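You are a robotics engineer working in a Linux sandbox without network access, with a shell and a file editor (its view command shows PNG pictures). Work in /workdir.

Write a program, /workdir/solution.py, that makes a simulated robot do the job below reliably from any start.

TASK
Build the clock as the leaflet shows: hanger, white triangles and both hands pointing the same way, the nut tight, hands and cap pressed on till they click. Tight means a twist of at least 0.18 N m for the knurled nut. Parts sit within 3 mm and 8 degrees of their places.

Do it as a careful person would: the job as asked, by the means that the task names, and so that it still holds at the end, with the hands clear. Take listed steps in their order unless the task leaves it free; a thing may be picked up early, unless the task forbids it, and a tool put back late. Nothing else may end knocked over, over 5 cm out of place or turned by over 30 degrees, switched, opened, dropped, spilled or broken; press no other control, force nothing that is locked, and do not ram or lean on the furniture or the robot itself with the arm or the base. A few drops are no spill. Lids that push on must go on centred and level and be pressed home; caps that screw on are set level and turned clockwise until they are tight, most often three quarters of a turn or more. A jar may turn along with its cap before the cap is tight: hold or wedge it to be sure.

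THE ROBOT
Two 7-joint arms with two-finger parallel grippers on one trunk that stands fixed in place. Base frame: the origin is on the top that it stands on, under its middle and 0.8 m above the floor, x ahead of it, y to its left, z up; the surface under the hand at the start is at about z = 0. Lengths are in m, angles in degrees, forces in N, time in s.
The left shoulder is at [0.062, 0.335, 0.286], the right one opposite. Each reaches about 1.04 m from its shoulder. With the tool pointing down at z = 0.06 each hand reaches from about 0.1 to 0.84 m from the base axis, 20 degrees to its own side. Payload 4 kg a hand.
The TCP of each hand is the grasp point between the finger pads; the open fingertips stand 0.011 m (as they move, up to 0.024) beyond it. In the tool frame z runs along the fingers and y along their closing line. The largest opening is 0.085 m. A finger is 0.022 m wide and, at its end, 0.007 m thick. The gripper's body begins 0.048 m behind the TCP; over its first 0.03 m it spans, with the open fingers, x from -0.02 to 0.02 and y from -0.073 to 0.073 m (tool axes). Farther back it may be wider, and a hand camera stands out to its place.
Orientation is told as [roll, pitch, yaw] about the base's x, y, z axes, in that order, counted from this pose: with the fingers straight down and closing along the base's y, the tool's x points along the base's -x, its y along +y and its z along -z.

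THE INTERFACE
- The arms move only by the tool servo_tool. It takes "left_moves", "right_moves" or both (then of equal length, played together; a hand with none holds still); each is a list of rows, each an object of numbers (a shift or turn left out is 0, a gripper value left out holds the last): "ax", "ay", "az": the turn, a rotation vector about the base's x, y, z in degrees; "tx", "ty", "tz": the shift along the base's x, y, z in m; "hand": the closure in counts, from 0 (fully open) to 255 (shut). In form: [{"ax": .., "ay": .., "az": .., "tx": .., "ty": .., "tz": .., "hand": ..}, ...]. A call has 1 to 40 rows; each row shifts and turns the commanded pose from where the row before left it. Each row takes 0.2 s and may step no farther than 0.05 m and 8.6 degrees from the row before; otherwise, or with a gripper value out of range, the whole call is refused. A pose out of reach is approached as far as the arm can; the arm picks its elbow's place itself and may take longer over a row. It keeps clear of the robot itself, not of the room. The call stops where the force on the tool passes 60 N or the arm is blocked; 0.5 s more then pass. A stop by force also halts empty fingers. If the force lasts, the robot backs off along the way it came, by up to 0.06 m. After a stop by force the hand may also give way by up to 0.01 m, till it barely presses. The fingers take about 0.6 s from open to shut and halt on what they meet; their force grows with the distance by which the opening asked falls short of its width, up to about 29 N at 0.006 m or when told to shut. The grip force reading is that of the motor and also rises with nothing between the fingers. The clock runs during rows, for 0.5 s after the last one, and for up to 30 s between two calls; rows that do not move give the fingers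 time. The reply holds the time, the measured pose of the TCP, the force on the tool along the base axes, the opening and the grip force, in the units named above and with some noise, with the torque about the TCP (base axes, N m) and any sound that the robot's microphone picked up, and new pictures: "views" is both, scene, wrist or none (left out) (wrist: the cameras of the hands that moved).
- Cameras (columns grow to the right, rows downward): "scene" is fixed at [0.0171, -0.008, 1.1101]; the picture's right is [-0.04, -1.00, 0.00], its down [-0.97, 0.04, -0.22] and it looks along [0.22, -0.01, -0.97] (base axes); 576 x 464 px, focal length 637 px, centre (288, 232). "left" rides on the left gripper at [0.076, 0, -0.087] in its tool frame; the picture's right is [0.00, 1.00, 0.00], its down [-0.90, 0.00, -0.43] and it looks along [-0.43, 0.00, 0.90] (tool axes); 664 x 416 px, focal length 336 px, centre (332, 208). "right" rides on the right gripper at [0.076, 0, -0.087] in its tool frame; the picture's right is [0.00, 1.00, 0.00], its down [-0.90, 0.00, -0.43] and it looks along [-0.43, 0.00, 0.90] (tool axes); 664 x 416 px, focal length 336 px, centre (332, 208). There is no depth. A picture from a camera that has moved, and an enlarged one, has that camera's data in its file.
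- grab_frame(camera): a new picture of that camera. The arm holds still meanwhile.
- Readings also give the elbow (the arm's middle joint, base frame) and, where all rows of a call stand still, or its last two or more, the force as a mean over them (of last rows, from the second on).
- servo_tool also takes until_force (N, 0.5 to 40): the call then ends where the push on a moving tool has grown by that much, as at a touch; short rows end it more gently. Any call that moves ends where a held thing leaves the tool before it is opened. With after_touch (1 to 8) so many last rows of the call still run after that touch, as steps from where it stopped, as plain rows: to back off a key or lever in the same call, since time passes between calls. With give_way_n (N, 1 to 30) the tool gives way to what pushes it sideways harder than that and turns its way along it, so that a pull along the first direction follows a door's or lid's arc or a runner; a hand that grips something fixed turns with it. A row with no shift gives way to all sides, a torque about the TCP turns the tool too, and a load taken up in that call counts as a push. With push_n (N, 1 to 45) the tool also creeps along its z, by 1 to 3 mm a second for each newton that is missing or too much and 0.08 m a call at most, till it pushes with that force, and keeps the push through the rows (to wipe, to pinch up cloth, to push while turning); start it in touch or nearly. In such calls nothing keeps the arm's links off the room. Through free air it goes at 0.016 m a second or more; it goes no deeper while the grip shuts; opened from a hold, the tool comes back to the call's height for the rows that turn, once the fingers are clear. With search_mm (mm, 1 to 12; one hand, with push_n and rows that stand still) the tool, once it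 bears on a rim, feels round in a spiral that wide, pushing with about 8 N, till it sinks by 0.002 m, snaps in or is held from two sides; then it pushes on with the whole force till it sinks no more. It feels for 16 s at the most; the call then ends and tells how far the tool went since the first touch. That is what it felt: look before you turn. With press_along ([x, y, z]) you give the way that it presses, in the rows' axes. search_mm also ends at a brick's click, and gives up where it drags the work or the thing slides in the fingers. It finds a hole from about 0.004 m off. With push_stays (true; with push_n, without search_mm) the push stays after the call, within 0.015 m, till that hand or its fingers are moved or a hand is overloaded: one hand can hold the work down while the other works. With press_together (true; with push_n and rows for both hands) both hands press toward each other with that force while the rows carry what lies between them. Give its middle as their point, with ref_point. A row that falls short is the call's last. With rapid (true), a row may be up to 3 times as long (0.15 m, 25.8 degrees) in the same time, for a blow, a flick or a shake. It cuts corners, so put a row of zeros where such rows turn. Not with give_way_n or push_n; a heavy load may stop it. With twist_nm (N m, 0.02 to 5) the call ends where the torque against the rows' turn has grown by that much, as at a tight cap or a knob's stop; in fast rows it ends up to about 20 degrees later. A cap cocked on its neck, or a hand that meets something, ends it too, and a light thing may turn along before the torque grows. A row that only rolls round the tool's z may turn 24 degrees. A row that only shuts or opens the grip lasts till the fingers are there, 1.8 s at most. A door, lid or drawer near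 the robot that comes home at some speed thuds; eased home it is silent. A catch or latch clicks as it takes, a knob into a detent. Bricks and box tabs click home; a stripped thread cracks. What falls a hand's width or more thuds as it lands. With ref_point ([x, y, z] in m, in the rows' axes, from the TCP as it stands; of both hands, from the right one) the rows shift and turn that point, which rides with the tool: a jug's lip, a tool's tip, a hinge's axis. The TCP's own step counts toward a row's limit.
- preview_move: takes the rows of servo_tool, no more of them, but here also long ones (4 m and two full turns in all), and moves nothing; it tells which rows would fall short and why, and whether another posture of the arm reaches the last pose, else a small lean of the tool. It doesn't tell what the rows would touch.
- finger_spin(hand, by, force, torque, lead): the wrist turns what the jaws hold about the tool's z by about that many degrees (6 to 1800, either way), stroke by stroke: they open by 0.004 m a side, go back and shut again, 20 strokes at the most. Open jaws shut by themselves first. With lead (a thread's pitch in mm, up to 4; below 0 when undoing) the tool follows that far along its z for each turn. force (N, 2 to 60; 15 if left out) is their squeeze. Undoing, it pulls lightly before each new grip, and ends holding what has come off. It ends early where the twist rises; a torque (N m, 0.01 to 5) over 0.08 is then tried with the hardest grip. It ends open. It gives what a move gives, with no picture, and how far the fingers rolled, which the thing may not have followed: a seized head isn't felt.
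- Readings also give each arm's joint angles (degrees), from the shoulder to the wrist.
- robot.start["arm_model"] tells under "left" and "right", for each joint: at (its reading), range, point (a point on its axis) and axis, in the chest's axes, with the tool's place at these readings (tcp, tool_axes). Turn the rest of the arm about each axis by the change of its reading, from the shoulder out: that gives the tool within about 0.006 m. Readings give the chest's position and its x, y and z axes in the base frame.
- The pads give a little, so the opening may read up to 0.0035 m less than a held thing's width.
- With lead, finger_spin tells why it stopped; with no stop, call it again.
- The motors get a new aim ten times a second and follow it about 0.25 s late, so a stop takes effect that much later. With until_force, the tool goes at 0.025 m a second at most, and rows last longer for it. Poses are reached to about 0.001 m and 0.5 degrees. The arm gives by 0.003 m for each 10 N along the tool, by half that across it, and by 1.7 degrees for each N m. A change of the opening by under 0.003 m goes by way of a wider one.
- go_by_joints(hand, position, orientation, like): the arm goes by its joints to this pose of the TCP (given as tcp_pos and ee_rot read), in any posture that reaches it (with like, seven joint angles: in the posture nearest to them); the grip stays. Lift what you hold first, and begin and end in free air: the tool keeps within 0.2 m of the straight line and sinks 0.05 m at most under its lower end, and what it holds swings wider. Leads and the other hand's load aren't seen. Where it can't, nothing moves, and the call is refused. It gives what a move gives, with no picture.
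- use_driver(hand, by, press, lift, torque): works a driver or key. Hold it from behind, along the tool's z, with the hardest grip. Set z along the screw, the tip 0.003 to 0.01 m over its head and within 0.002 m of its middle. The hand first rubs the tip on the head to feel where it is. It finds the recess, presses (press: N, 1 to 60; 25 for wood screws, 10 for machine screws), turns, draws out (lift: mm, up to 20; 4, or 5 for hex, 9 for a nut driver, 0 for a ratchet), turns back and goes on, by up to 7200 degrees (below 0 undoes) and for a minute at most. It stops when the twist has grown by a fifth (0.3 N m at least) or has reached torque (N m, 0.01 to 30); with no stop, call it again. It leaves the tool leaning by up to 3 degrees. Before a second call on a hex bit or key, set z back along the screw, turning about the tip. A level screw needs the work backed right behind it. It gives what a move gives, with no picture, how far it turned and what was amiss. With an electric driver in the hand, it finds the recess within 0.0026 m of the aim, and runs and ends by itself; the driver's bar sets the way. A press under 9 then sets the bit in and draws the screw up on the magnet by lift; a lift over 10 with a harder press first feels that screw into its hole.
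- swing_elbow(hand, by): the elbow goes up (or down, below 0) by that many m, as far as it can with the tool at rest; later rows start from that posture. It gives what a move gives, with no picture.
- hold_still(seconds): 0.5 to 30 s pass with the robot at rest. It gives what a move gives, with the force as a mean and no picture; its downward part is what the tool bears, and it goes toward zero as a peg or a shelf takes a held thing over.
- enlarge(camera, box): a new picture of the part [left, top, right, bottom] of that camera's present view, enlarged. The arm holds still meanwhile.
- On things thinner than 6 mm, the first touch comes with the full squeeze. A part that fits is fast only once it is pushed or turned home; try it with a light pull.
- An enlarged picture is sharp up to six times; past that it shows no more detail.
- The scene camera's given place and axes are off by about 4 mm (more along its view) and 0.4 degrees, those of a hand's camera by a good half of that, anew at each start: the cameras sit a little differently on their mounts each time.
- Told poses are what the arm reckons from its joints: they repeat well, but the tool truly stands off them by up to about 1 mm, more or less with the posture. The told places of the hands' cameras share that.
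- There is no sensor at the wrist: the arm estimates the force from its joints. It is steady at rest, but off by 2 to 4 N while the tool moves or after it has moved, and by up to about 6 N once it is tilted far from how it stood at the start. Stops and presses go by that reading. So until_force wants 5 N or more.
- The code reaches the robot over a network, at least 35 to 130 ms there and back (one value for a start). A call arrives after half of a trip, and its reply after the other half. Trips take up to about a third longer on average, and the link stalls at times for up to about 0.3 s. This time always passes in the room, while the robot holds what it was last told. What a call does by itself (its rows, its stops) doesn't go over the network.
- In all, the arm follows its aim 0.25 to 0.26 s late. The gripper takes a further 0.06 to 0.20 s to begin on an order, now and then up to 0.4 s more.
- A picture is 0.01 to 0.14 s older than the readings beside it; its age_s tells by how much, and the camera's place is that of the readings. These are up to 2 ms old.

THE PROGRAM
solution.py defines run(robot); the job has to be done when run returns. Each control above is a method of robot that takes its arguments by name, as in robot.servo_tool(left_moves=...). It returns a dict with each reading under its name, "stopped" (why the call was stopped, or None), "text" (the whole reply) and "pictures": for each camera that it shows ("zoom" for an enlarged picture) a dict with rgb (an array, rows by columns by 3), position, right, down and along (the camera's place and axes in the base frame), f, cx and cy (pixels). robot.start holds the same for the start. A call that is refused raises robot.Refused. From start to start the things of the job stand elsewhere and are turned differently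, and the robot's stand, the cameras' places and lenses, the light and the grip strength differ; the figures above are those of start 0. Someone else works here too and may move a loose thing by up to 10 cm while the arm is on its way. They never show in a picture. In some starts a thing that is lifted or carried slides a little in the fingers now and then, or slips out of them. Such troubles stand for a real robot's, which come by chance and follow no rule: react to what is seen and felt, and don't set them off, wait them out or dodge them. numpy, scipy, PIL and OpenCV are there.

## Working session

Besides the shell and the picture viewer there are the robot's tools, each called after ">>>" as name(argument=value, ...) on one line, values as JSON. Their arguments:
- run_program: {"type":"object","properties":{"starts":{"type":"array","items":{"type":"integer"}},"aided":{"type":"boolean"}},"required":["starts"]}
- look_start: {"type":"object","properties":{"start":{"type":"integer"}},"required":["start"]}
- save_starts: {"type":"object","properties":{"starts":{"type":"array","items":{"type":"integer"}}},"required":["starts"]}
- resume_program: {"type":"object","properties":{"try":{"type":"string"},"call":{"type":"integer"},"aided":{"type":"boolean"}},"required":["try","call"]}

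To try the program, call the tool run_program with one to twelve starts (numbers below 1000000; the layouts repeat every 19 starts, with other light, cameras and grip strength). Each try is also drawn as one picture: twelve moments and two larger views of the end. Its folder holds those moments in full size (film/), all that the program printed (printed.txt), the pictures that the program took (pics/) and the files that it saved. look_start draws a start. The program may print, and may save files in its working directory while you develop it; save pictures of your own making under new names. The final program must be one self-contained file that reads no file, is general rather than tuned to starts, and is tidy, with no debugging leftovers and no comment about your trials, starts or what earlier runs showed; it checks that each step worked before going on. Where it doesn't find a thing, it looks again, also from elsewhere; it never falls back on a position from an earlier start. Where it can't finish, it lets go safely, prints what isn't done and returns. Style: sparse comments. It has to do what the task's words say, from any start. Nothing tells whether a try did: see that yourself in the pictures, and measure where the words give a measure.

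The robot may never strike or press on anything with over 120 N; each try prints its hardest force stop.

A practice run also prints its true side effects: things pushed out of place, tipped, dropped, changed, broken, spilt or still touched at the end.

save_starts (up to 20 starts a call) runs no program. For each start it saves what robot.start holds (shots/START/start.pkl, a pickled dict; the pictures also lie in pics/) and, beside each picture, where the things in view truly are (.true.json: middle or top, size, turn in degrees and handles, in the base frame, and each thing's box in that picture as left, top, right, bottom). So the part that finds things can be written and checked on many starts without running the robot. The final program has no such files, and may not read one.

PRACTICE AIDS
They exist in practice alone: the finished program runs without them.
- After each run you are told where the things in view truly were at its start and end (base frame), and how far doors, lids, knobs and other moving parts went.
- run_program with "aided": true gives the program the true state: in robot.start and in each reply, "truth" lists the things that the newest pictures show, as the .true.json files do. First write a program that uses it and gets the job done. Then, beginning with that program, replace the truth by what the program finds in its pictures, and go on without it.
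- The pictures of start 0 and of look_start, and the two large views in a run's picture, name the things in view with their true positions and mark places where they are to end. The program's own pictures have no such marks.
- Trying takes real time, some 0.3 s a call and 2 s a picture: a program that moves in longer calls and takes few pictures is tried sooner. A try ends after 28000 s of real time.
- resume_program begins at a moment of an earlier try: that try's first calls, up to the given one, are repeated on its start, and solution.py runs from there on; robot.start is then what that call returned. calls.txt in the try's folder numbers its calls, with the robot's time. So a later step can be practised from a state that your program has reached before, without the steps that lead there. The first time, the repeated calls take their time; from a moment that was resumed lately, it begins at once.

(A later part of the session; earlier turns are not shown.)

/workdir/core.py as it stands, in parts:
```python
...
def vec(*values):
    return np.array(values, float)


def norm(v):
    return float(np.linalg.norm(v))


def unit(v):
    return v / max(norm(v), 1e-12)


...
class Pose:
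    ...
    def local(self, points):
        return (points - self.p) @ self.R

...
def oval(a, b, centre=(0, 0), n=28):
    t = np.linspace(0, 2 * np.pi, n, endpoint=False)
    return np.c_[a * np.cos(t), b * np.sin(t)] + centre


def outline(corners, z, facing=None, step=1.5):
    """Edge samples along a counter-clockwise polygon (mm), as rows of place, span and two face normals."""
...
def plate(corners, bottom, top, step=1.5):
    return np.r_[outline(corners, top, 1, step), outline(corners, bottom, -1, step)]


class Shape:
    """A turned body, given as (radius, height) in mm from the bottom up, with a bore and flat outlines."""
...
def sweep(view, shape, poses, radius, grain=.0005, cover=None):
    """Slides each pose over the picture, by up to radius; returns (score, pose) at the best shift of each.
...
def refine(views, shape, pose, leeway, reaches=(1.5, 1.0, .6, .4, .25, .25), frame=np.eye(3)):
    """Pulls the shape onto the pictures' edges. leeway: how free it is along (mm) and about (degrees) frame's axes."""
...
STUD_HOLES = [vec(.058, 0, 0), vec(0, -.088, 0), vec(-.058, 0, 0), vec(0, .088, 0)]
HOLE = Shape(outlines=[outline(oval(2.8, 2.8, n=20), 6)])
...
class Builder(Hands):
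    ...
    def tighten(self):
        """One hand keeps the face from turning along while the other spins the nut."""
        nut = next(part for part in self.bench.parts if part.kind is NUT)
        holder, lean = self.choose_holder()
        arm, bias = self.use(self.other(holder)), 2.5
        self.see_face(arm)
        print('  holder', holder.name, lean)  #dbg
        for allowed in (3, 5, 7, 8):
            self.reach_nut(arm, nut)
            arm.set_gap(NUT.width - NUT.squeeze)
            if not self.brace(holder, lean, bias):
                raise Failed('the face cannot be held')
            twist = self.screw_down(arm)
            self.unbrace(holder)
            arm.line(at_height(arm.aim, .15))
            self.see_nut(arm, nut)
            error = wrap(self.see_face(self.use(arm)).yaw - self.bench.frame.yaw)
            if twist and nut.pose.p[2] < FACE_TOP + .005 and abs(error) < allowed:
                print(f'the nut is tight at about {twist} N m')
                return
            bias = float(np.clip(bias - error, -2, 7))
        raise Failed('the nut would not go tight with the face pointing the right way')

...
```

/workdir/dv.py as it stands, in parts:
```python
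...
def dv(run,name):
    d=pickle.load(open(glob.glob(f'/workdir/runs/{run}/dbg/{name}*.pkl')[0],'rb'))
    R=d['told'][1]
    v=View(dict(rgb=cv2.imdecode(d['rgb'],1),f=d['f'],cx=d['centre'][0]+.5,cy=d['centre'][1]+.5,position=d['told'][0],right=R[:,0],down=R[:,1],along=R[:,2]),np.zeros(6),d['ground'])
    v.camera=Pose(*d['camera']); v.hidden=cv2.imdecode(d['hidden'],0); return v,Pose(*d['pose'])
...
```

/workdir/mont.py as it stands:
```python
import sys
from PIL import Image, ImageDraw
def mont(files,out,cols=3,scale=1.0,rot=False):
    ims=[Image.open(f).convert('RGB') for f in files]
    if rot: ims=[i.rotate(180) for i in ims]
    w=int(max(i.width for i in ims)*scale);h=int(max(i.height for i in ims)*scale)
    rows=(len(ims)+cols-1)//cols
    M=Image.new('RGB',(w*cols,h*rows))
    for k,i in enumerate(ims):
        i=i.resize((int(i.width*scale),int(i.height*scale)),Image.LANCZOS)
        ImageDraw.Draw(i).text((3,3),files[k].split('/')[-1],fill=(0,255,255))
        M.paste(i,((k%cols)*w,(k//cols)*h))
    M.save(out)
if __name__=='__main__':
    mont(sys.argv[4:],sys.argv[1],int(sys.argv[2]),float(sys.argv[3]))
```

```bash
cd /workdir && cat src/c_arm.py; cat t_hole.py; cat lg.sh; cat dv.py; cat st.py
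```

```text
# ---------------------------------------------------------------- the arms

class Link:
    """The line to the robot; keeps the newest readings."""

    def __init__(self, robot):
        self.robot = robot
        self.readings = dict(robot.start)
        self.sounds = []

    def call(self, name, **arguments):
        reply = getattr(self.robot, name)(**arguments)
        if name != 'preview_move':
            self.readings.update(reply)
            self.sounds += re.findall(r'heard: ([^;\n]*)', reply['text'])
            if reply['stopped']: print('   stop', name, reply['stopped'][:110])  #dbg
        return reply

    def move_together(self, targets, step=.04, **options):
        """Straight lines for one or both arms; targets maps each arm to its place and orientation."""
        shifts = {arm: np.r_[p - arm.aim, turn_between(arm.aim_R, R)] for arm, (p, R) in targets.items()}
        for arm in targets:
            arm.parked = False
        n = max(max(math.ceil(norm(s[:3]) / step), math.ceil(norm(s[3:]) / 8), 1) for s in shifts.values())
        for first in range(0, n, 39):
            count = min(39, n - first)
            still = [{}] if first + count == n and not options else []
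            reply = self.call('servo_tool', **options, **{
                arm.name + '_moves': [row(s / n)] * count + still for arm, s in shifts.items()})
            if reply['stopped'] or 'out of reach' in reply['text']:
                if not reply['stopped']: print('   OOR', re.findall(r'.{0,70}out of reach.{0,200}', reply['text']), [a.q for a in targets])  #dbg
                for arm, s in shifts.items():
                    way = unit(s[:3])
                    on_line = "row's line" in (reply['stopped'] or '')
                    arm.aim = arm.aim + way * (way @ (arm.p - arm.aim)) if on_line else arm.p
                    arm.aim_R = arm.aim_R if on_line and norm(s[3:]) < .1 else arm.R
                return False, reply
        for arm, (p, R) in targets.items():
            arm.aim, arm.aim_R = np.array(p, float), R
        return True, reply


def row(shift):
    return dict(zip(('tx', 'ty', 'tz', 'ax', 'ay', 'az'), map(float, shift)))


class Arm:
    def __init__(self, link, name):
        self.link, self.name = link, name
        self.side = 1 if name == 'left' else -1
        model = link.readings['arm_model'][name]
        chest = np.array(link.readings['chest position'])
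        self.at, self.range = np.array(model['at']), np.array(model['range'])
        self.points = np.array(model['point']) + chest
        self.axes = np.array([unit(np.array(a)) for a in model['axis']])
        self.tcp, self.tool_axes = np.array(model['tcp']) + chest, np.array(model['tool_axes']).T
        _, self.upright, joints, axes = self.forward(np.zeros(7))
        self.signs = np.sign([a[1 if i % 2 else 2] for i, a in enumerate(axes)])
        self.shoulder = at_height(joints[0], joints[1][2])
        self.lengths = np.diff([*joints[1::2, 2], self.forward(np.zeros(7))[0][2]])
        self.mount, self.ground = np.zeros(6), None
        self.load, self.holding, self.least_gap = np.zeros((0, 3)), None, 0
        self.parked, self.obstacles = False, []
        self.sync()
        self.lens = View(link.readings['pictures'][name], self.mount)
        self.brackets = [self.pose.inverse() @ self.lens.told]

    p = property(lambda self: np.array(self.reading('tcp_pos')))
    q = property(lambda self: np.array(self.reading('joint angles')))
    gap = property(lambda self: self.reading('finger_gap'))
    force = property(lambda self: np.array(self.reading('ft_force')))
    R = property(lambda self: Rotation.from_euler('xyz', self.reading('ee_rot'), degrees=True).as_matrix() @ DOWN)
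    pose = property(lambda self: Pose(self.p, self.R))

    @property
    def bracket(self):
        """The camera's told pose in the tool's axes. The first sample is taken before the arm has come to rest."""
        samples = self.brackets[1:] or self.brackets
        return Pose(np.mean([b.p for b in samples], 0), Rotation.from_matrix([b.R for b in samples]).mean().as_matrix())

    def reading(self, key):
        return self.link.readings[f'{self.name}_{key}']

    def sync(self):
        self.aim, self.aim_R = self.p, self.R

    def trim(self):
        """In free air: takes the aim to be near where the tool is, so that the next move makes up for the error."""
        self.aim = self.aim + .7 * (self.p - self.aim)

    def forward(self, q):
        R, t, joints, axes = np.eye(3), np.zeros(3), [], []
        for point, axis, change in zip(self.points, self.axes, q - self.at):
            joints.append(R @ point + t)
            axes.append(R @ axis)
            step = turn(axis, change)
            R, t = R @ step, t + R @ (point - step @ point)
        return R @ self.tcp + t, R @ self.tool_axes, np.array(joints), np.array(axes)

    def postures(self, p, R, swivels=(0, 20, -20, 45, -45)):
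        """Joint angles that reach a pose, as (strain, angles), the easiest first."""
        upper, fore, hand = self.lengths
        wrist = p - hand * R[:, 2] - self.shoulder
        n, far = unit(wrist), norm(wrist)
        if not .2 < far < .71:
            return []
        along = (upper ** 2 - fore ** 2 + far ** 2) / (2 * far)
        found = []
        for swivel in swivels:
            elbow = n * along + turn(n, swivel) @ unit(Z - n * n[2]) * math.sqrt(upper ** 2 - along ** 2)
            s = 1 if elbow[:2] @ wrist[:2] >= 0 else -1
            a = [heading(s * elbow), s * angle(Z, elbow)]
            F = turn(Z, a[0]) @ turn(Y, a[1])
            forearm = F.T @ (wrist - elbow)
            a += [heading(forearm), angle(Z, forearm)]
            M = (F @ turn(Z, a[2]) @ turn(Y, a[3])).T @ R @ self.upright.T
            s = 1 if M[0, 2] >= -.3 * abs(M[1, 2]) else -1
            a += [heading(s * M[:, 2]), s * angle(Z, M[:, 2]), heading(s * M[2] * [-1, 1, 1])]
            q = self.signs * a
            room = np.minimum(q - self.range[:, 0], self.range[:, 1] - q)
            limbs = self.shoulder + np.r_[np.linspace(elbow, wrist, 7), wrist + np.outer((.06, .12), R[:, 2])]
            if room.min() > 3 and distance(self.obstacles, limbs).min() > .055:
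                strain = abs(swivel) / 40 + np.sum(np.maximum(0, 20 - room)) / 20 + max(0, 18 - abs(q[5])) / 12
                found.append((strain, q))
        return sorted(found, key=lambda f: f[0])

    def line(self, p, R=None, step=.04, **options):
        R = self.aim_R if R is None else R
        return self.link.move_together({self: (p, R)}, step, **options)[0]

    def shift(self, by, **options):
        return self.line(self.aim + by, **options)

    def follow(self, poses):
        """Runs through the poses without stopping."""
        rows, p, R = [], self.aim, self.aim_R
        for pose in poses:
            shift = np.r_[pose.p - p, turn_between(R, pose.R)]
            n = max(math.ceil(norm(shift[:3]) / .04), math.ceil(norm(shift[3:]) / 8), 1)
            rows += [row(shift / n)] * n
            p, R = pose.p, pose.R
        self.parked = False
        for first in range(0, len(rows), 40):
            reply = self.link.call('servo_tool', **{self.name + '_moves': rows[first:first + 40]})
            if reply['stopped'] or 'out of reach' in reply['text']:
                print('   follow', re.findall(r'.{60}out of reach.{100}', reply['text']))  #dbg
                self.sync()
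                return False
        self.aim, self.aim_R = p, R
        return True

    def can_follow(self, poses):
        poses = [Pose(self.aim, self.aim_R)] + poses[::-math.ceil(len(poses) / 40)][::-1]
        rows = [row(np.r_[b.p - a.p, turn_between(a.R, b.R)]) for a, b in zip(poses, poses[1:])]
        try:
            text = self.link.call('preview_move', **{self.name + '_moves': rows})['text']
        except self.link.robot.Refused:
            print('   preview refused', sys.exc_info()[1])  #dbg
            return False
        if 'fall short' in text: print('   short', len(rows), text[:260])  #dbg
        return 'fall short' not in text

    def can_go(self, p):
        return self.can_follow([Pose(p, self.aim_R)])

    def swing(self, p, R, q):
        try:
            reply = self.link.call('go_by_joints', hand=self.name, position=list(map(float, p)),
                                   orientation=angles_of(R), like=list(map(float, q)))
        except self.link.robot.Refused:
            print('   refused', sys.exc_info()[1])  #dbg
            return False
        self.parked = False
        if reply['stopped'] or norm(self.p - p) > .004:
            self.sync()
            return False
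        self.aim, self.aim_R = np.array(p, float), R
        return True

    def set_gap(self, gap):
        self.link.call('servo_tool', **{self.name + '_moves': [{'hand': counts(gap)}]})

    def touch_down(self, by, force=6, expected=math.inf, step=.002):
        """Moves on until something is met; True if it was. The force estimate wanders,
        so a touch short of the expected way counts only when it is felt twice at one place."""
        start, end, reached = self.aim, self.aim + by, -1
        for _ in range(4):
            if self.line(end, step=step, until_force=force):
                return False
            before, reached = reached, (self.p - start) @ unit(by)
            if reached > min(expected, norm(by) - .001) or reached < before + .0007:
                break
        return True

    def stir_down(self, depth, radius, force=6):
        """Sinks slowly while circling, so that a part resting on a rim finds its way in; False if it was held up."""
        turns = max(2, round(depth / .001))
        t = np.linspace(0, 1, min(6 * turns, 39) + 1)
        r = radius * np.minimum(1, np.minimum(t, 1 - t) * turns * 2)
        path = np.c_[r * np.cos(2 * np.pi * turns * t), r * np.sin(2 * np.pi * turns * t), -depth * t]
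        rows = [row(shift) for shift in np.diff(path, axis=0)]
        stopped = self.link.call('servo_tool', until_force=force, **{self.name + '_moves': rows})['stopped']
        self.aim = self.p if stopped else self.aim - depth * Z
        return not stopped

    def look(self, at=None, span=.06):
        """A picture from the hand's camera; given a place, enlarged to show about span metres round it."""
        if at is None:
            picture = self.link.call('grab_frame', camera=self.name)['pictures'][self.name]
        else:
            wide = self.lens
            wide.told = self.pose @ self.bracket
            wide.set_mount(self.mount)
            size = vec(*wide.hidden.shape[::-1])
            half = size / 2 / np.clip(size[1] / (span * wide.scale(at)), 1, 6)
            middle = np.clip(wide.project(at), half, size - half)
            box = [float(v) for v in (*(middle - half), *(middle + half))]
            picture = self.link.call('enlarge', camera=self.name, box=box)['pictures']['zoom']
        view = View(picture, self.mount, self.ground)
        settled = view.told @ self.bracket.inverse()
        self.link.readings[self.name + '_tcp_pos'] = settled.p
        self.link.readings[self.name + '_ee_rot'] = angles_of(settled.R)
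        return view


def creep(targets, way=-Z, steps=(.006, .003, 0)):
    """Brings each arm to its pose in short steps along a way, taking out the error as it goes; False if held up."""
    for back in steps:
        aims = {arm: (pose.p - way * back, pose.R) for arm, pose in targets.items()}
        if not next(iter(targets)).link.move_together(aims)[0] or any((arm.aim - arm.p) @ way > .0022 for arm in targets):
            print('   creep held', back, [(arm.aim - arm.p) * 1e3 for arm in targets], [arm.force for arm in targets])  #dbg
            return False
        for arm in targets:
            arm.trim()
    return True


def taper(x0, x1, inner, outer0, outer1, near, far, step):
    """Points on a box that widens in y from near to far, which count back from the fingertips."""
    ticks = [np.linspace(0, 1, math.ceil(size / step) + 1) for size in (x1 - x0, outer1 - inner, far - near)]
    grid = np.stack(np.meshgrid(*ticks), -1).reshape(-1, 3)
    u, v, w = grid[(grid % 1 == 0).any(1)].T
    return np.c_[x0 + u * (x1 - x0), inner + v * (outer0 + w * (outer1 - outer0) - inner), -near - w * (far - near)]


@cache
def finger_links(gap):
    g = gap / 2
    links = [taper(-.011, .011, g, g + .007, g + .007, 0, .019, .006),
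             taper(-.0135, .0135, g, g + .007, g + .02, .019, .038, .009),
             taper(-.0135, .0135, g, g + .02, g + .032, .038, .048, .012),
             taper(-.0135, .0135, g, g + .032, g + .036, .048, .064, .012),
             taper(-.0195, .0195, g + .002, g + .011, g + .014, .0405, .064, .008)]
    return [link * (1, side, 1) + tip_length(gap) * Z for link in links for side in (1, -1)]


@cache
def gripper(gap):
    """Points on the hand, its camera and its wrist in the tool's axes, and the room that each should have."""
    body = [taper(x0, x1, -y, y, y, near, far, far / 7) + tip_length(gap) * Z for x0, x1, y, near, far in (
        (-.0195, .0195, .066, .066, .1), (-.0375, .0375, .05, .1, .15), (.035, .095, .03, .095, .135),
        (-.042, .042, .042, .15, .33))]
    points = np.concatenate(finger_links(gap) + body)
    return points, np.interp(tip_length(gap) - points[:, 2], (0, .05, .2), (.0007, .002, .012))

from dv import *
for run,names in (('035_start136',('032','033','034','035')),('035_start137',None)):
    if names is None: names=[f.split('/')[-1][:3] for f in sorted(glob.glob(f'runs/{run}/dbg/*hole.pkl'))[:4]]
    for i,n in enumerate(names):
        v,pose=dv(run,n); hole=.088*(1,-1)[i%2]*Y; patch=face_patch(hole)
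        out=[]
        for dz in np.arange(-.008,.0081,.002):
            g=Pose(v.on_level(v.project(pose.p+.006*Z),pose.p[2]+dz+.006)-.006*Z,pose.R)
            f=refine([v],patch,sweep(v,patch,[g],.008,.0004)[0][1],(2,2,.1,0,0,.5))
            h=refine([v],HOLE,f.pose,(1,1,.1,0,0,0),(.5,.4,.3,.2))
            out.append(f'{f.support:.2f}/{h.support:.2f}')
        print(run,n,pose.p,v.camera.p-pose.p,out)
#!/bin/bash
# lg.sh RUN START [from-pattern] [n] [more to leave out]
grep -v -E -e "   scan|force on the tool changed|^  +(File|raise|self|step|\^|~|arm,|if |return)${5:+|$5}" /workdir/runs/$1_start$2/log.txt | sed -n "/${3:-.}/,\$p" | cut -c1-175 | head -${4:-40}
from st import *
def dv(run,name):
    d=pickle.load(open(glob.glob(f'/workdir/runs/{run}/dbg/{name}*.pkl')[0],'rb'))
    R=d['told'][1]
    v=View(dict(rgb=cv2.imdecode(d['rgb'],1),f=d['f'],cx=d['centre'][0]+.5,cy=d['centre'][1]+.5,position=d['told'][0],right=R[:,0],down=R[:,1],along=R[:,2]),np.zeros(6),d['ground'])
    v.camera=Pose(*d['camera']); v.hidden=cv2.imdecode(d['hidden'],0); return v,Pose(*d['pose'])
import json
def pv(run,name,b,arm=None):
    "a saved program picture as a View, with the mount of the arm of builder b"
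    f=glob.glob(f'/workdir/runs/{run}/pics/{name}*.json')[0]; j=json.load(open(f)); j['rgb']=cv2.imread(f[:-4]+'png')[...,::-1].copy()
    a=b.arms[arm=='right']
    return View(j,a.mount,a.ground)
def draw(v,shape,pose,out='v/t.png'):
    im=np.ascontiguousarray(v.rgb).copy(); im[v.hidden>0]//=2
    if pose is not None:
      _,px,w,_=v.trace(shape,pose)
      for p,ww in zip(px,w): cv2.line(im,tuple(np.clip((p-ww*1.5)*16,-1e6,1e6).astype(int)),tuple(np.clip((p+ww*1.5)*16,-1e6,1e6).astype(int)),(0,255,0),1,cv2.LINE_AA,4)
    cv2.imwrite(out,im[...,::-1]); return out
import sys,pickle,glob; sys.path.insert(0,'/workdir')
import core; from core import *
np.set_printoptions(precision=4,suppress=True,linewidth=200)
class U(pickle.Unpickler):
    def persistent_load(s,k): return None if k=='robot' else getattr(core,k)
def state(run,i): return U(open(glob.glob(f'/workdir/runs/{run}/state_{i}_*.pkl')[0],'rb')).load()
_state=state
def state(run,i):
    b=_state(run,i)
    if not hasattr(b,'mirages'):
        b.mirages=[]; b.shunned=[]
        for a in b.arms: a.obstacles=[b.bench.leaflet]
        for p in b.bench.parts: p.views=[p.first_view] if getattr(p,'first_view',None) else []
    return b
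KN={k.name:k for k in (HANGER,RUBBER,STEEL,NUT,STUD,HOUR,MINUTE,CAP)}
```

```bash
cd /workdir && ls runs/035_start136/dbg | head -80 | tr '\n' ' '; python mont.py v/m.png 2 1 runs/035_start136/dbg/03[2-5]_hole.jpg; grep -n "hole\|  face\|shifts\|lower\|squeeze" runs/035_start136/log.txt | head -30
```

```text
001_spot.jpg 001_spot.pkl 002_spot.jpg 002_spot.pkl 003_hand.jpg 003_hand.pkl 004_hand.jpg 004_hand.pkl 005_shaft.jpg 005_shaft.pkl 006_hand.jpg 006_hand.pkl 007_seated.jpg 007_seated.pkl 008_spot.jpg 008_spot.pkl 009_spot.jpg 009_spot.pkl 010_hand.jpg 010_hand.pkl 011_hand.jpg 011_hand.pkl 012_shaft.jpg 012_shaft.pkl 013_hand.jpg 013_hand.pkl 014_hand.jpg 014_hand.pkl 015_spot.jpg 015_spot.pkl 016_spot.jpg 016_spot.pkl 017_hand.jpg 017_hand.pkl 018_hand.jpg 018_hand.pkl 019_spot.jpg 019_spot.pkl 020_spot.jpg 020_spot.pkl 021_hand.jpg 021_hand.pkl 022_hand.jpg 022_hand.pkl 023_shaft.jpg 023_shaft.pkl 024_hand.jpg 024_hand.pkl 025_seated.jpg 025_seated.pkl 026_spot.jpg 026_spot.pkl 027_spot.jpg 027_spot.pkl 028_hand.jpg 028_hand.pkl 029_hand.jpg 029_hand.pkl 030_hand.jpg 030_hand.pkl 031_face.jpg 031_face.pkl 032_hole.jpg 032_hole.pkl 033_hole.jpg 033_hole.pkl 034_hole.jpg 034_hole.pkl 035_hole.jpg 035_hole.pkl 036_face.jpg 036_face.pkl 037_spot.jpg 037_spot.pkl 038_spot.jpg 038_spot.pkl 039_hand.jpg 039_hand.pkl 040_hand.jpg 040_hand.pkl 112:  face [0.4006 0.1401 0.0591] yaw 0.03 s0.93
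113:   hole left [-0.29  1.72 -0.  ] s0.60 [-0.11 -0.42  0.  ] s0.26
114:   hole right [-2.38 -0.46 -0.  ] s0.68 [-0.06 -0.17 -0.  ] s0.20
115:   squeeze 0.003 5.8 [array([-1.1,  4.4, -0.1]), array([ 0. , -7.1,  1.2])]
116:   squeeze 0.004 8.0 [array([-1.3,  7.2,  0.8]), array([-0.1, -8.7,  1.3])]
117:   squeeze 0.005 8.2 [array([-1.3,  7.3,  0. ]), array([ 0. , -9. ,  1.8])]
118:   hole left [-4.29  6.22  0.  ] s0.25 [ 0.    0.05 -0.  ] s0.26
119:   hole right [ 0.36 -1.21  0.  ] s0.36 [-0.01 -0.13 -0.  ] s0.16
120:   shifts [array([-0.  ,  0.44, -0.  ]), array([-2.23,  0.44,  0.  ])]
122:   lower (0, 0) short 6.4 [array([1.29, 0.38]), array([ 0.32, -0.98])] [array([-0.9, -0.1,  1.2]), array([ 1.4, -3.6,  0.9])]
123:   lower (0, 0) short -1.9 [array([1.69, 0.68]), array([ 0.22, -1.08])] [array([-0.4,  0.4,  3.3]), array([ 1.6, -3.8,  1.8])]
124:  face [ 0.3347 -0.0588  0.0589] yaw -3.96 s0.92
181:  face [ 0.3345 -0.0601  0.059 ] yaw -5.26 s0.93
191:  face [ 0.3369 -0.0581  0.0589] yaw -6.43 s0.92
198:  face [ 0.337  -0.0582  0.0589] yaw -7.78 s0.91
205:  face [ 0.3369 -0.0578  0.0588] yaw -7.66 s0.90
212:  face [ 0.3371 -0.0579  0.0589] yaw -7.58 s0.91
222:   hole left [-0.07  0.25  0.  ] s0.86 [-0.01  0.    0.  ] s0.66
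235:   hole left [-0.25  0.47  0.  ] s0.78 [0.03 0.03 0.  ] s0.55
248:   hole left [-0.15 -0.08 -0.  ] s0.70 [-0.05 -0.05  0.  ] s0.52
261:   hole left [ 0.02 -0.01  0.  ] s0.89 [-0.03  0.    0.  ] s0.66
323:  face [ 0.3368 -0.0587  0.0588] yaw -7.59 s0.79
```

View /workdir/v/m.png

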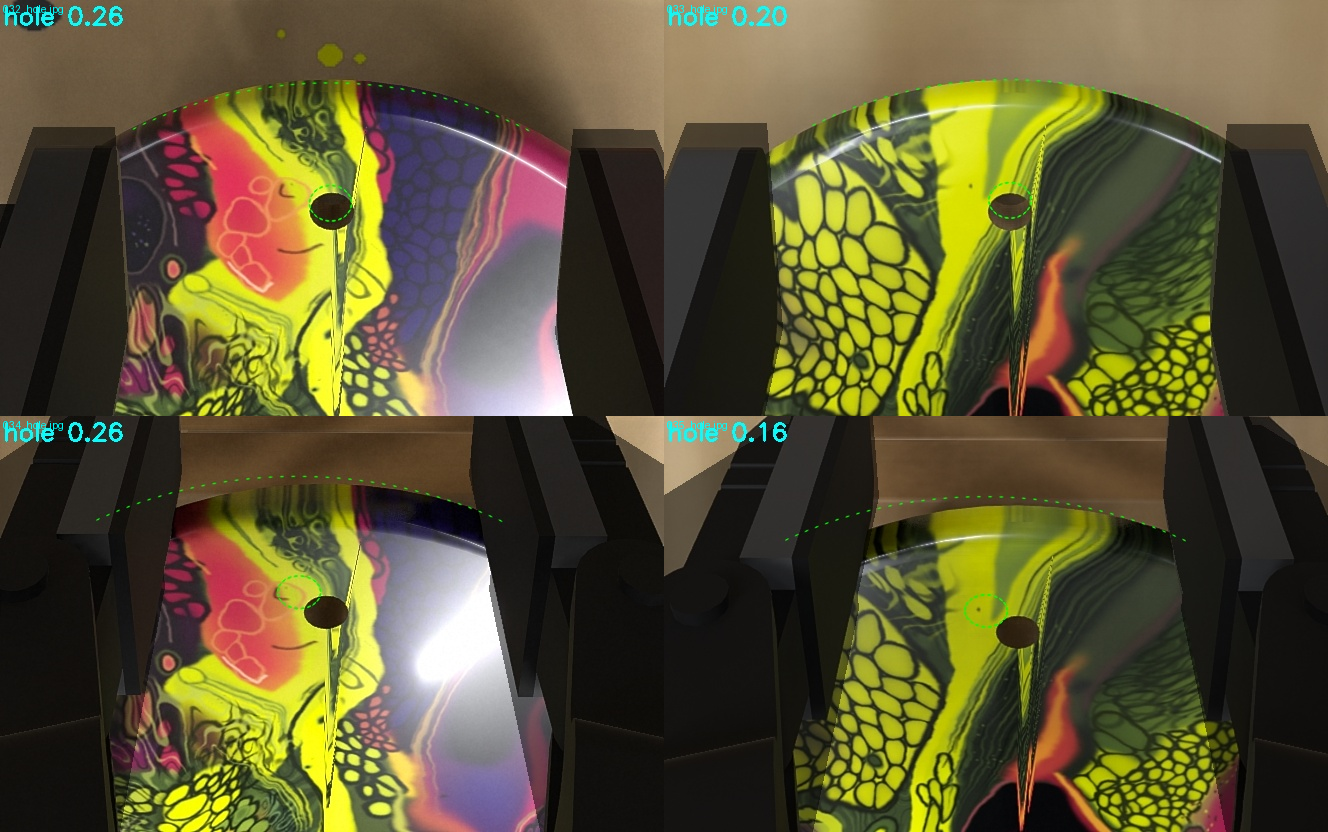

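```bash
cd /workdir && cat > t_hole.py <<'E'
from dv import *
def patch(hole,z,zb=None):
    o=oval(72,105,-1000*hole[:2],320)
    rim=outline(o,z) if zb is None else plate(o,zb,z)
    return Shape(outlines=[rim[np.linalg.norm(rim[:,:2],axis=1)<.028],HOLE.lines,HOLE.lines])
for s in range(133,145):
    run=f'035_start{s}'
    names=[f.split('/')[-1][:3] for f in sorted(glob.glob(f'runs/{run}/dbg/*hole.pkl'))[:4]]
    for i,n in enumerate(names):
        v,pose=dv(run,n); hole=.088*(1,-1)[i%2]*Y
        out=[]
        for z in (4,5,5.5,6,6.5):
            p=patch(hole,z)
            f=refine([v],p,sweep(v,p,[pose],.008,.0004)[0][1],(2,2,.1,0,0,.5))
            h=refine([v],HOLE,f.pose,(1,1,.1,0,0,0),(.5,.4,.3,.2))
            out.append(f'{f.support:.2f}/{h.support:.2f}')
        print(run,n,(v.camera.p-pose.p).round(3),out)
E
python t_hole.py
```

```text
035_start133 016 [0.    0.107 0.168] ['0.61/0.15', '0.65/0.25', '0.61/0.19', '0.59/0.15', '0.42/0.96']
035_start133 017 [-0.002 -0.107  0.172] ['0.68/0.27', '0.72/0.25', '0.56/0.22', '0.57/0.83', '0.58/0.84']
035_start133 018 [0.003 0.094 0.101] ['0.37/0.24', '0.37/0.33', '0.40/0.33', '0.49/0.08', '0.56/0.99']
035_start133 019 [-0.    -0.097  0.106] ['0.60/0.12', '0.58/0.14', '0.56/0.14', '0.60/0.88', '0.70/0.83']
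035_start134 018 [0.001 0.109 0.166] ['0.64/0.24', '0.65/0.25', '0.64/0.13', '0.46/0.93', '0.64/0.25']
035_start134 019 [ 0.001 -0.105  0.17 ] ['0.71/0.28', '0.70/0.32', '0.67/0.22', '0.54/0.61', '0.58/0.73']
035_start134 020 [0.003 0.095 0.1  ] ['0.39/0.24', '0.41/0.32', '0.42/0.20', '0.42/0.19', '0.44/0.38']
035_start134 021 [ 0.001 -0.094  0.104] ['0.57/0.11', '0.50/0.85', '0.42/0.80', '0.57/0.83', '0.66/0.84']
035_start135 021 [0.001 0.109 0.169] ['0.62/0.25', '0.62/0.18', '0.43/0.92', '0.48/0.91', '0.44/0.91']
035_start135 022 [-0.    -0.107  0.172] ['0.68/0.20', '0.70/0.24', '0.54/0.19', '0.56/0.68', '0.59/0.78']
035_start135 023 [0.005 0.095 0.102] ['0.33/0.29', '0.37/0.34', '0.34/0.34', '0.52/0.98', '0.54/0.98']
035_start135 024 [-0.005 -0.094  0.106] ['0.40/0.28', '0.38/0.32', '0.49/0.36', '0.56/0.87', '0.70/0.87']
035_start136 032 [-0.001  0.109  0.171] ['0.61/0.26', '0.67/0.19', '0.43/0.81', '0.62/0.10', '0.32/0.79']
035_start136 033 [ 0.001 -0.106  0.17 ] ['0.68/0.20', '0.68/0.25', '0.68/0.23', '0.54/0.77', '0.54/0.82']
035_start136 034 [0.002 0.095 0.104] ['0.38/0.58', '0.42/0.21', '0.32/0.33', '0.49/0.10', '0.57/0.92']
035_start136 035 [-0.005 -0.094  0.104] ['0.42/0.35', '0.40/0.27', '0.46/0.31', '0.49/0.91', '0.68/0.91']
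035_start137 021 [0.004 0.105 0.171] ['0.67/0.24', '0.63/0.12', '0.64/0.19', '0.62/0.14', '0.64/0.15']
035_start137 022 [ 0.001 -0.108  0.171] ['0.68/0.16', '0.70/0.23', '0.68/0.23', '0.50/0.88', '0.57/0.91']
035_start137 023 [0.008 0.091 0.104] ['0.40/0.50', '0.39/0.50', '0.38/0.18', '0.37/0.22', '0.37/0.29']
035_start137 024 [ 0.002 -0.096  0.104] ['0.36/0.35', '0.30/0.18', '0.41/0.17', '0.46/0.95', '0.71/0.95']
035_start139 026 [-0.003  0.103  0.167] ['0.63/0.16', '0.65/0.20', '0.66/0.15', '0.64/0.13', '0.65/0.14']
035_start139 027 [ 0.002 -0.108  0.167] ['0.70/0.27', '0.69/0.26', '0.68/0.20', '0.54/0.59', '0.59/0.65']
035_start139 028 [0.003 0.09  0.099] ['0.29/0.24', '0.30/0.25', '0.32/0.35', '0.49/0.22', '0.59/0.98']
035_start139 029 [ 0.001 -0.096  0.101] ['0.37/0.18', '0.61/0.20', '0.61/0.19', '0.62/0.75', '0.64/0.73']
035_start140 033 [-0.003  0.109  0.169] ['0.64/0.21', '0.63/0.19', '0.60/0.12', '0.61/0.11', '0.39/0.83']
035_start140 034 [ 0.002 -0.105  0.169] ['0.70/0.22', '0.72/0.28', '0.70/0.26', '0.52/0.75', '0.55/0.79']
035_start140 035 [0.001 0.095 0.103] ['0.35/0.29', '0.35/0.33', '0.41/0.22', '0.60/0.94', '0.56/0.95']
035_start140 036 [ 0.003 -0.093  0.102] ['0.48/0.37', '0.58/0.10', '0.40/0.19', '0.43/0.93', '0.67/0.93']
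035_start141 026 [-0.001  0.107  0.169] ['0.62/0.22', '0.66/0.19', '0.64/0.17', '0.64/0.17', '0.65/0.15']
035_start141 027 [ 0.003 -0.102  0.163] ['0.65/0.18', '0.69/0.21', '0.68/0.20', '0.56/0.33', '0.59/0.79']
035_start141 028 [0.002 0.094 0.102] ['0.30/0.24', '0.34/0.33', '0.32/0.33', '0.45/0.20', '0.46/0.35']
035_start141 029 [ 0.003 -0.091  0.097] ['0.56/0.18', '0.48/0.19', '0.44/0.92', '0.56/0.92', '0.72/0.92']
035_start142 042 [-0.001  0.106  0.17 ] ['0.65/0.22', '0.67/0.24', '0.65/0.23', '0.65/0.16', '0.64/0.17']
035_start142 043 [-0.    -0.109  0.165] ['0.72/0.28', '0.69/0.30', '0.54/0.26', '0.53/0.79', '0.61/0.81']
035_start142 044 [0.006 0.091 0.103] ['0.31/0.24', '0.34/0.33', '0.28/0.33', '0.40/0.19', '0.57/0.98']
035_start142 045 [-0.001 -0.097  0.099] ['0.56/0.07', '0.51/0.14', '0.42/0.93', '0.64/0.93', '0.70/0.93']
035_start143 021 [-0.001  0.107  0.169] ['0.64/0.15', '0.67/0.18', '0.65/0.19', '0.63/0.15', '0.64/0.15']
035_start143 022 [ 0.001 -0.107  0.174] ['0.70/0.24', '0.71/0.24', '0.68/0.20', '0.51/0.81', '0.58/0.87']
035_start143 023 [0.003 0.094 0.102] ['0.49/0.49', '0.34/0.34', '0.36/0.21', '0.59/0.98', '0.52/0.98']
035_start143 024 [-0.    -0.096  0.108] ['0.47/0.42', '0.41/0.40', '0.48/0.35', '0.46/0.94', '0.72/0.93']
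035_start144 036 [0.001 0.107 0.166] ['0.67/0.23', '0.64/0.25', '0.62/0.12', '0.62/0.16', '0.67/0.20']
035_start144 037 [-0.    -0.104  0.169] ['0.71/0.24', '0.71/0.24', '0.71/0.25', '0.50/0.74', '0.54/0.80']
035_start144 038 [0.004 0.094 0.098] ['0.37/0.24', '0.46/0.36', '0.41/0.38', '0.50/0.15', '0.56/0.98']
035_start144 039 [ 0.001 -0.093  0.103] ['0.49/0.34', '0.56/0.08', '0.42/0.87', '0.50/0.88', '0.66/0.88']
```

```bash
cd /workdir && cat > t_hole.py <<'E'
from dv import *
def rimp(hole,z):
    rim=outline(oval(72,105,-1000*hole[:2],320),z)
    return Shape(outlines=[rim[np.linalg.norm(rim[:,:2],axis=1)<.028]])
for s in (133,135,136,139,141,143):
    run=f'035_start{s}'
    names=[f.split('/')[-1][:3] for f in sorted(glob.glob(f'runs/{run}/dbg/*hole.pkl'))[:8]]
    for i,n in enumerate(names):
        v,pose=dv(run,n); hole=.088*(1,-1)[i%2]*Y if i<4 else STUD_HOLES[i-4]
        hs=[refine([v],HOLE,p,(1,1,.1,0,0,0),(.5,.4,.3,.2)) for dx in np.arange(-.006,.0061,.002) for dy in np.arange(-.006,.0061,.002) for _,p in sweep(v,HOLE,[Pose(pose.p+vec(dx,dy,0),pose.R)],.001,.0002)]
        h=max(hs,key=lambda f:f.support)
        r=rimp(hole,6); u=unit(hole)
        lee=(.01,3,.01,0,0,0) if abs(u[1])>.5 else (3,.01,.01,0,0,0)
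        rs=[refine([v],r,Pose(h.pose.p+h.pose.R@u*d,h.pose.R),lee,(.6,.4,.25),h.pose.R) for d in np.arange(-.003,.0031,.0005)]
        f=max(rs,key=lambda f:f.support)
        print(run,n,hole,(v.camera.p-pose.p).round(3),f'hole {h.support:.2f} rim {f.support:.2f} rim outward by {h.pose.local(f.pose.p)@u*1e3:.2f}')
E
python t_hole.py
```

```text
035_start133 016 [0.    0.088 0.   ] [0.    0.107 0.168] hole 0.96 rim 0.88 rim outward by 2.74
035_start133 017 [-0.    -0.088 -0.   ] [-0.002 -0.107  0.172] hole 0.78 rim 0.99 rim outward by 2.60
035_start133 018 [0.    0.088 0.   ] [0.003 0.094 0.101] hole 0.99 rim 0.51 rim outward by -2.90
035_start133 019 [-0.    -0.088 -0.   ] [-0.    -0.097  0.106] hole 0.87 rim 0.55 rim outward by -0.33
035_start133 048 [0.058 0.    0.   ] [0.005 0.007 0.18 ] hole 0.89 rim 1.00 rim outward by -0.24
035_start133 055 [ 0.    -0.088  0.   ] [0.008 0.025 0.177] hole 0.60 rim 0.85 rim outward by -0.71
035_start133 072 [-0.058  0.     0.   ] [-0.004  0.003  0.184] hole 0.66 rim 0.96 rim outward by -0.20
035_start133 080 [0.    0.088 0.   ] [0.017 0.021 0.176] hole 0.71 rim 0.18 rim outward by -1.45
035_start135 021 [0.    0.088 0.   ] [0.001 0.109 0.169] hole 0.92 rim 0.91 rim outward by 2.76
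035_start135 022 [-0.    -0.088 -0.   ] [-0.    -0.107  0.172] hole 0.80 rim 0.99 rim outward by 2.60
035_start135 023 [0.    0.088 0.   ] [0.005 0.095 0.102] hole 0.98 rim 0.45 rim outward by -2.95
035_start135 024 [-0.    -0.088 -0.   ] [-0.005 -0.094  0.106] hole 0.89 rim 0.61 rim outward by -1.13
035_start136 032 [0.    0.088 0.   ] [-0.001  0.109  0.171] hole 0.81 rim 0.91 rim outward by 2.76
035_start136 033 [-0.    -0.088 -0.   ] [ 0.001 -0.106  0.17 ] hole 0.80 rim 0.99 rim outward by 2.56
035_start136 034 [0.    0.088 0.   ] [0.002 0.095 0.104] hole 0.93 rim 0.90 rim outward by 3.79
035_start136 035 [-0.    -0.088 -0.   ] [-0.005 -0.094  0.104] hole 0.91 rim 0.57 rim outward by -1.16
035_start136 078 [0.058 0.    0.   ] [0.028 0.008 0.18 ] hole 0.67 rim 0.99 rim outward by 0.14
035_start136 085 [ 0.    -0.088  0.   ] [0.02 0.02 0.18] hole 0.58 rim 0.83 rim outward by 0.01
035_start136 092 [-0.058  0.     0.   ] [0.021 0.018 0.181] hole 0.63 rim 0.91 rim outward by -0.56
035_start136 099 [0.    0.088 0.   ] [0.018 0.019 0.179] hole 0.67 rim 0.92 rim outward by -0.06
035_start139 026 [0.    0.088 0.   ] [-0.003  0.103  0.167] hole 0.90 rim 0.95 rim outward by 2.66
035_start139 027 [-0.    -0.088 -0.   ] [ 0.002 -0.108  0.167] hole 0.65 rim 0.99 rim outward by 2.66
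035_start139 028 [0.    0.088 0.   ] [0.003 0.09  0.099] hole 0.98 rim 0.88 rim outward by 3.71
035_start139 029 [-0.    -0.088 -0.   ] [ 0.001 -0.096  0.101] hole 0.76 rim 0.61 rim outward by -0.96
035_start139 053 [0.058 0.    0.   ] [-0.017 -0.013  0.176] hole 0.72 rim 0.99 rim outward by 0.02
035_start139 060 [ 0.    -0.088  0.   ] [-0.019 -0.012  0.175] hole 0.65 rim 0.99 rim outward by -0.43
035_start139 067 [-0.058  0.     0.   ] [-0.005 -0.022  0.176] hole 0.59 rim 0.91 rim outward by -0.00
035_start139 074 [0.    0.088 0.   ] [ 0.001 -0.027  0.178] hole 0.65 rim 0.89 rim outward by -0.53
035_start141 026 [0.    0.088 0.   ] [-0.001  0.107  0.169] hole 0.74 rim 0.93 rim outward by 2.83
035_start141 027 [-0.    -0.088 -0.   ] [ 0.003 -0.102  0.163] hole 0.83 rim 0.99 rim outward by 2.54
035_start141 028 [0.    0.088 0.   ] [0.002 0.094 0.102] hole 0.91 rim 0.93 rim outward by 3.78
035_start141 029 [-0.    -0.088 -0.   ] [ 0.003 -0.091  0.097] hole 0.92 rim 0.58 rim outward by -1.14
035_start141 053 [0.058 0.    0.   ] [0.022 0.004 0.172] hole 0.67 rim 0.99 rim outward by 0.07
035_start141 060 [ 0.    -0.088  0.   ] [0.006 0.025 0.178] hole 0.67 rim 0.93 rim outward by 0.19
035_start141 067 [-0.058  0.     0.   ] [0.007 0.027 0.177] hole 0.61 rim 0.87 rim outward by -0.24
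035_start141 074 [0.    0.088 0.   ] [-0.001  0.025  0.178] hole 0.66 rim 0.89 rim outward by 0.12
035_start143 021 [0.    0.088 0.   ] [-0.001  0.107  0.169] hole 0.93 rim 0.93 rim outward by 2.71
035_start143 022 [-0.    -0.088 -0.   ] [ 0.001 -0.107  0.174] hole 0.85 rim 0.99 rim outward by 2.54
035_start143 023 [0.    0.088 0.   ] [0.003 0.094 0.102] hole 0.98 rim 0.52 rim outward by -2.70
035_start143 024 [-0.    -0.088 -0.   ] [-0.    -0.096  0.108] hole 0.93 rim 0.78 rim outward by 3.75
035_start143 051 [0.058 0.    0.   ] [ 0.015 -0.02   0.178] hole 0.63 rim 1.00 rim outward by -0.11
035_start143 058 [ 0.    -0.088  0.   ] [ 0.02  -0.015  0.177] hole 0.67 rim 0.99 rim outward by 0.13
035_start143 065 [-0.058  0.     0.   ] [ 0.023 -0.007  0.179] hole 0.65 rim 0.89 rim outward by -0.58
035_start143 072 [0.    0.088 0.   ] [-0.003 -0.008  0.18 ] hole 0.80 rim 0.62 rim outward by -0.43
```

```bash
cd /workdir && for s in 133 134 135 136 137 139 140 141 142 143 144; do echo "== $s: $(grep -E '^  face|holder|tight at' runs/035_start$s/log.txt | sed -E 's/  face \[[^]]*\] yaw ([-0-9.]+) s.*/\1/; s/the nut is tight at about/T/' | tr '\n' ' ') | $(grep -E '^   shaft' runs/035_start$s/log.txt | sed -E 's/.*yaw ([-0-9.]+).*/\1/' | head -3| tr '\n' ' ')"; done; ls runs/035_start136; sed -n 1,60p runs/035_start136/printed.txt | cut -c1-250
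```

```text
== 133: 0.17 1.36 1.27   holder left 33 -1.23 T 0.3 N m -0.36  | -0.07 0.16 0.11 
== 134: 0.10 0.38 0.26   holder left 33 1.62 T 0.3 N m 2.79  | 0.05 0.22 0.12 
== 135: -0.03 -1.43 -2.60   holder left 23 -5.13 -7.80 -9.77  | -0.26 -0.29 -0.19 
== 136: 0.03 -3.96 -5.26   holder right 33 -6.43 -7.78 -7.66 -7.58 T 0.3 N m -7.59  | -0.20 0.04 -0.03 
== 137: 0.12 -1.17 -2.44   holder right 18 -0.89 T 0.3 N m -0.07  | -0.34 0.03 0.41 
== 139: 0.08 -0.40 -1.43   holder right 33 0.50 T 0.3 N m 0.81  | -0.02 -0.05 0.00 
== 140: 0.10 -0.36 -1.29   holder right 33 2.58 T 0.27 N m 3.06  | -0.04 0.06 0.23 
== 141: -0.01 0.99 1.22   holder left 33 -1.91 T 0.3 N m -1.89  | 0.04 0.17 0.07 
== 142: 0.05 -0.22 -1.14   holder left 28 -5.96 -6.24 -6.86 T 0.3 N m -7.02  | 0.03 0.26 0.17 
== 143: 0.20 0.25 0.24   holder right 33 3.87 2.53 T 0.3 N m 3.50  | -0.14 -0.10 0.22 
== 144: 0.21 1.00 0.22   holder left 33 -1.55 T 0.3 N m -1.10  | -0.15 -0.08 -0.00 
calls.txt
dbg
film
film.png
log.txt
pics
printed.txt
solution.py
state_10_1084.8.pkl
state_11_1117.6.pkl
state_12_1151.6.pkl
state_13_1192.1.pkl
state_14_1262.2.pkl
state_15_1334.7.pkl
state_16_1342.5.pkl
state_1_110.1.pkl
state_2_157.4.pkl
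state_3_262.2.pkl
state_4_319.2.pkl
state_5_383.7.pkl
state_6_434.0.pkl
state_7_626.6.pkl
state_8_1016.5.pkl
state_9_1050.7.pkl
all done 1342.5 2923
```

```bash
cd /workdir && ./lg.sh 035 142 'DONE knurled' 40
```

```text
DONE knurled nut 609.4 1112 cpu 115
  face [ 0.2844 -0.1087  0.0586] yaw -1.14 s0.89
  holder left 28
   nut [ 0.2839 -0.1097  0.0722] s0.71
   spin ['fingers rolled: 930.0\nstrokes: 6'] [ 0.2841 -0.1101  0.0948] 169 []
   spin ['fingers rolled: 900.0\nstrokes: 6'] [ 0.2846 -0.1099  0.0938] 169 []
   stop finger_spin the twist at the wrist rose to the torque asked for
   spin ['fingers rolled: 192.0\nstrokes: 4\nstopped: the twist at the wrist rose to the torque asked for'] [ 0.2841 -0.1104  0.0934] -23 []
   stop finger_spin the twist at the wrist rose to the torque asked for
   spin ['fingers rolled: 2.0\nstrokes: 2\nstopped: the twist at the wrist rose to the torque asked for'] [ 0.2839 -0.1106  0.0934] -24 []
   nut [ 0.2834 -0.1095  0.066 ] s0.74
  face [ 0.2827 -0.1106  0.0584] yaw -5.96 s0.90
   nut [ 0.283  -0.1098  0.0647] s0.71
   stop finger_spin the twist at the wrist rose to the torque asked for
   spin ['fingers rolled: 223.0\nstrokes: 4\nstopped: the twist at the wrist rose to the torque asked for'] [ 0.2835 -0.1119  0.0924] -23 []
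   stop finger_spin the twist at the wrist rose to the torque asked for
   spin ['fingers rolled: 0.0\nstrokes: 2\nstopped: the twist at the wrist rose to the torque asked for'] [ 0.2833 -0.112   0.0925] -23 []
   nut [ 0.2829 -0.1103  0.0655] s0.76
  face [ 0.2823 -0.1111  0.0583] yaw -6.24 s0.89
   nut [ 0.2827 -0.1104  0.0656] s0.70
   stop finger_spin the twist at the wrist rose to the torque asked for
   spin ['fingers rolled: 222.0\nstrokes: 4\nstopped: the twist at the wrist rose to the torque asked for'] [ 0.2836 -0.1121  0.0922] -23 []
   stop finger_spin the twist at the wrist rose to the torque asked for
   spin ['fingers rolled: 1.0\nstrokes: 2\nstopped: the twist at the wrist rose to the torque asked for'] [ 0.2834 -0.1123  0.092 ] -23 []
   nut [ 0.2826 -0.1106  0.0658] s0.77
  face [ 0.2821 -0.1116  0.0583] yaw -6.86 s0.89
the nut is tight at about 0.3 N m
DONE tightening the nut 993.3 2261 cpu 117
  grasp stud right cost 0.3 direct True slant 0 yaw -40 open 0.027 p [ 0.3842 -0.2292  0.0412]
   spot stud [ 0.3829 -0.2297  0.009 ] s0.94 t0
  grasp stud right cost 0.2 direct True slant 0 yaw -40 open 0.027 p [ 0.3829 -0.2297  0.0404]
   spot stud [ 0.3828 -0.2294  0.009 ] s0.92 t0
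   gripped gap 0.014 force 16.5 at [ 0.0005 -0.0004 -0.0002]
   hand stud was [-0.7  0.  31.2] now [ 0.7 -0.1 31.2] steady z31.0 s0.70 free z32.8 s0.72 turn 0.3 gap 0.014
   hand stud was [ 0.7 -0.1 31.2] now [ 0.6 -0.1 31.2] steady z31.2 s0.65 free z31.1 s0.67 turn 0.4 gap 0.014
   hole right [-0.07  0.17  0.  ] s0.87 [ 0.01 -0.01  0.  ] s0.65
   hand stud was [ 0.6 -0.1 31.2] now [ 1.1 -0.2 31.2] steady z30.9 s0.74 free z30.8 s0.74 turn 0.2 gap 0.014
   stir from [0.21 0.41] to -4.3 F [2.3 0.  1.1] gap 0.014
   insert (0, 0) short 2.4 rise 0.0 off [ 0.41 -0.19] F [2.3 0.  1.1] gap 0.014 []
  seated stud off [-0.4  0.5  0.1] yaw 0.0 tilt 0.0 [0.87 0.68 0.26 0.07 0.17]
```

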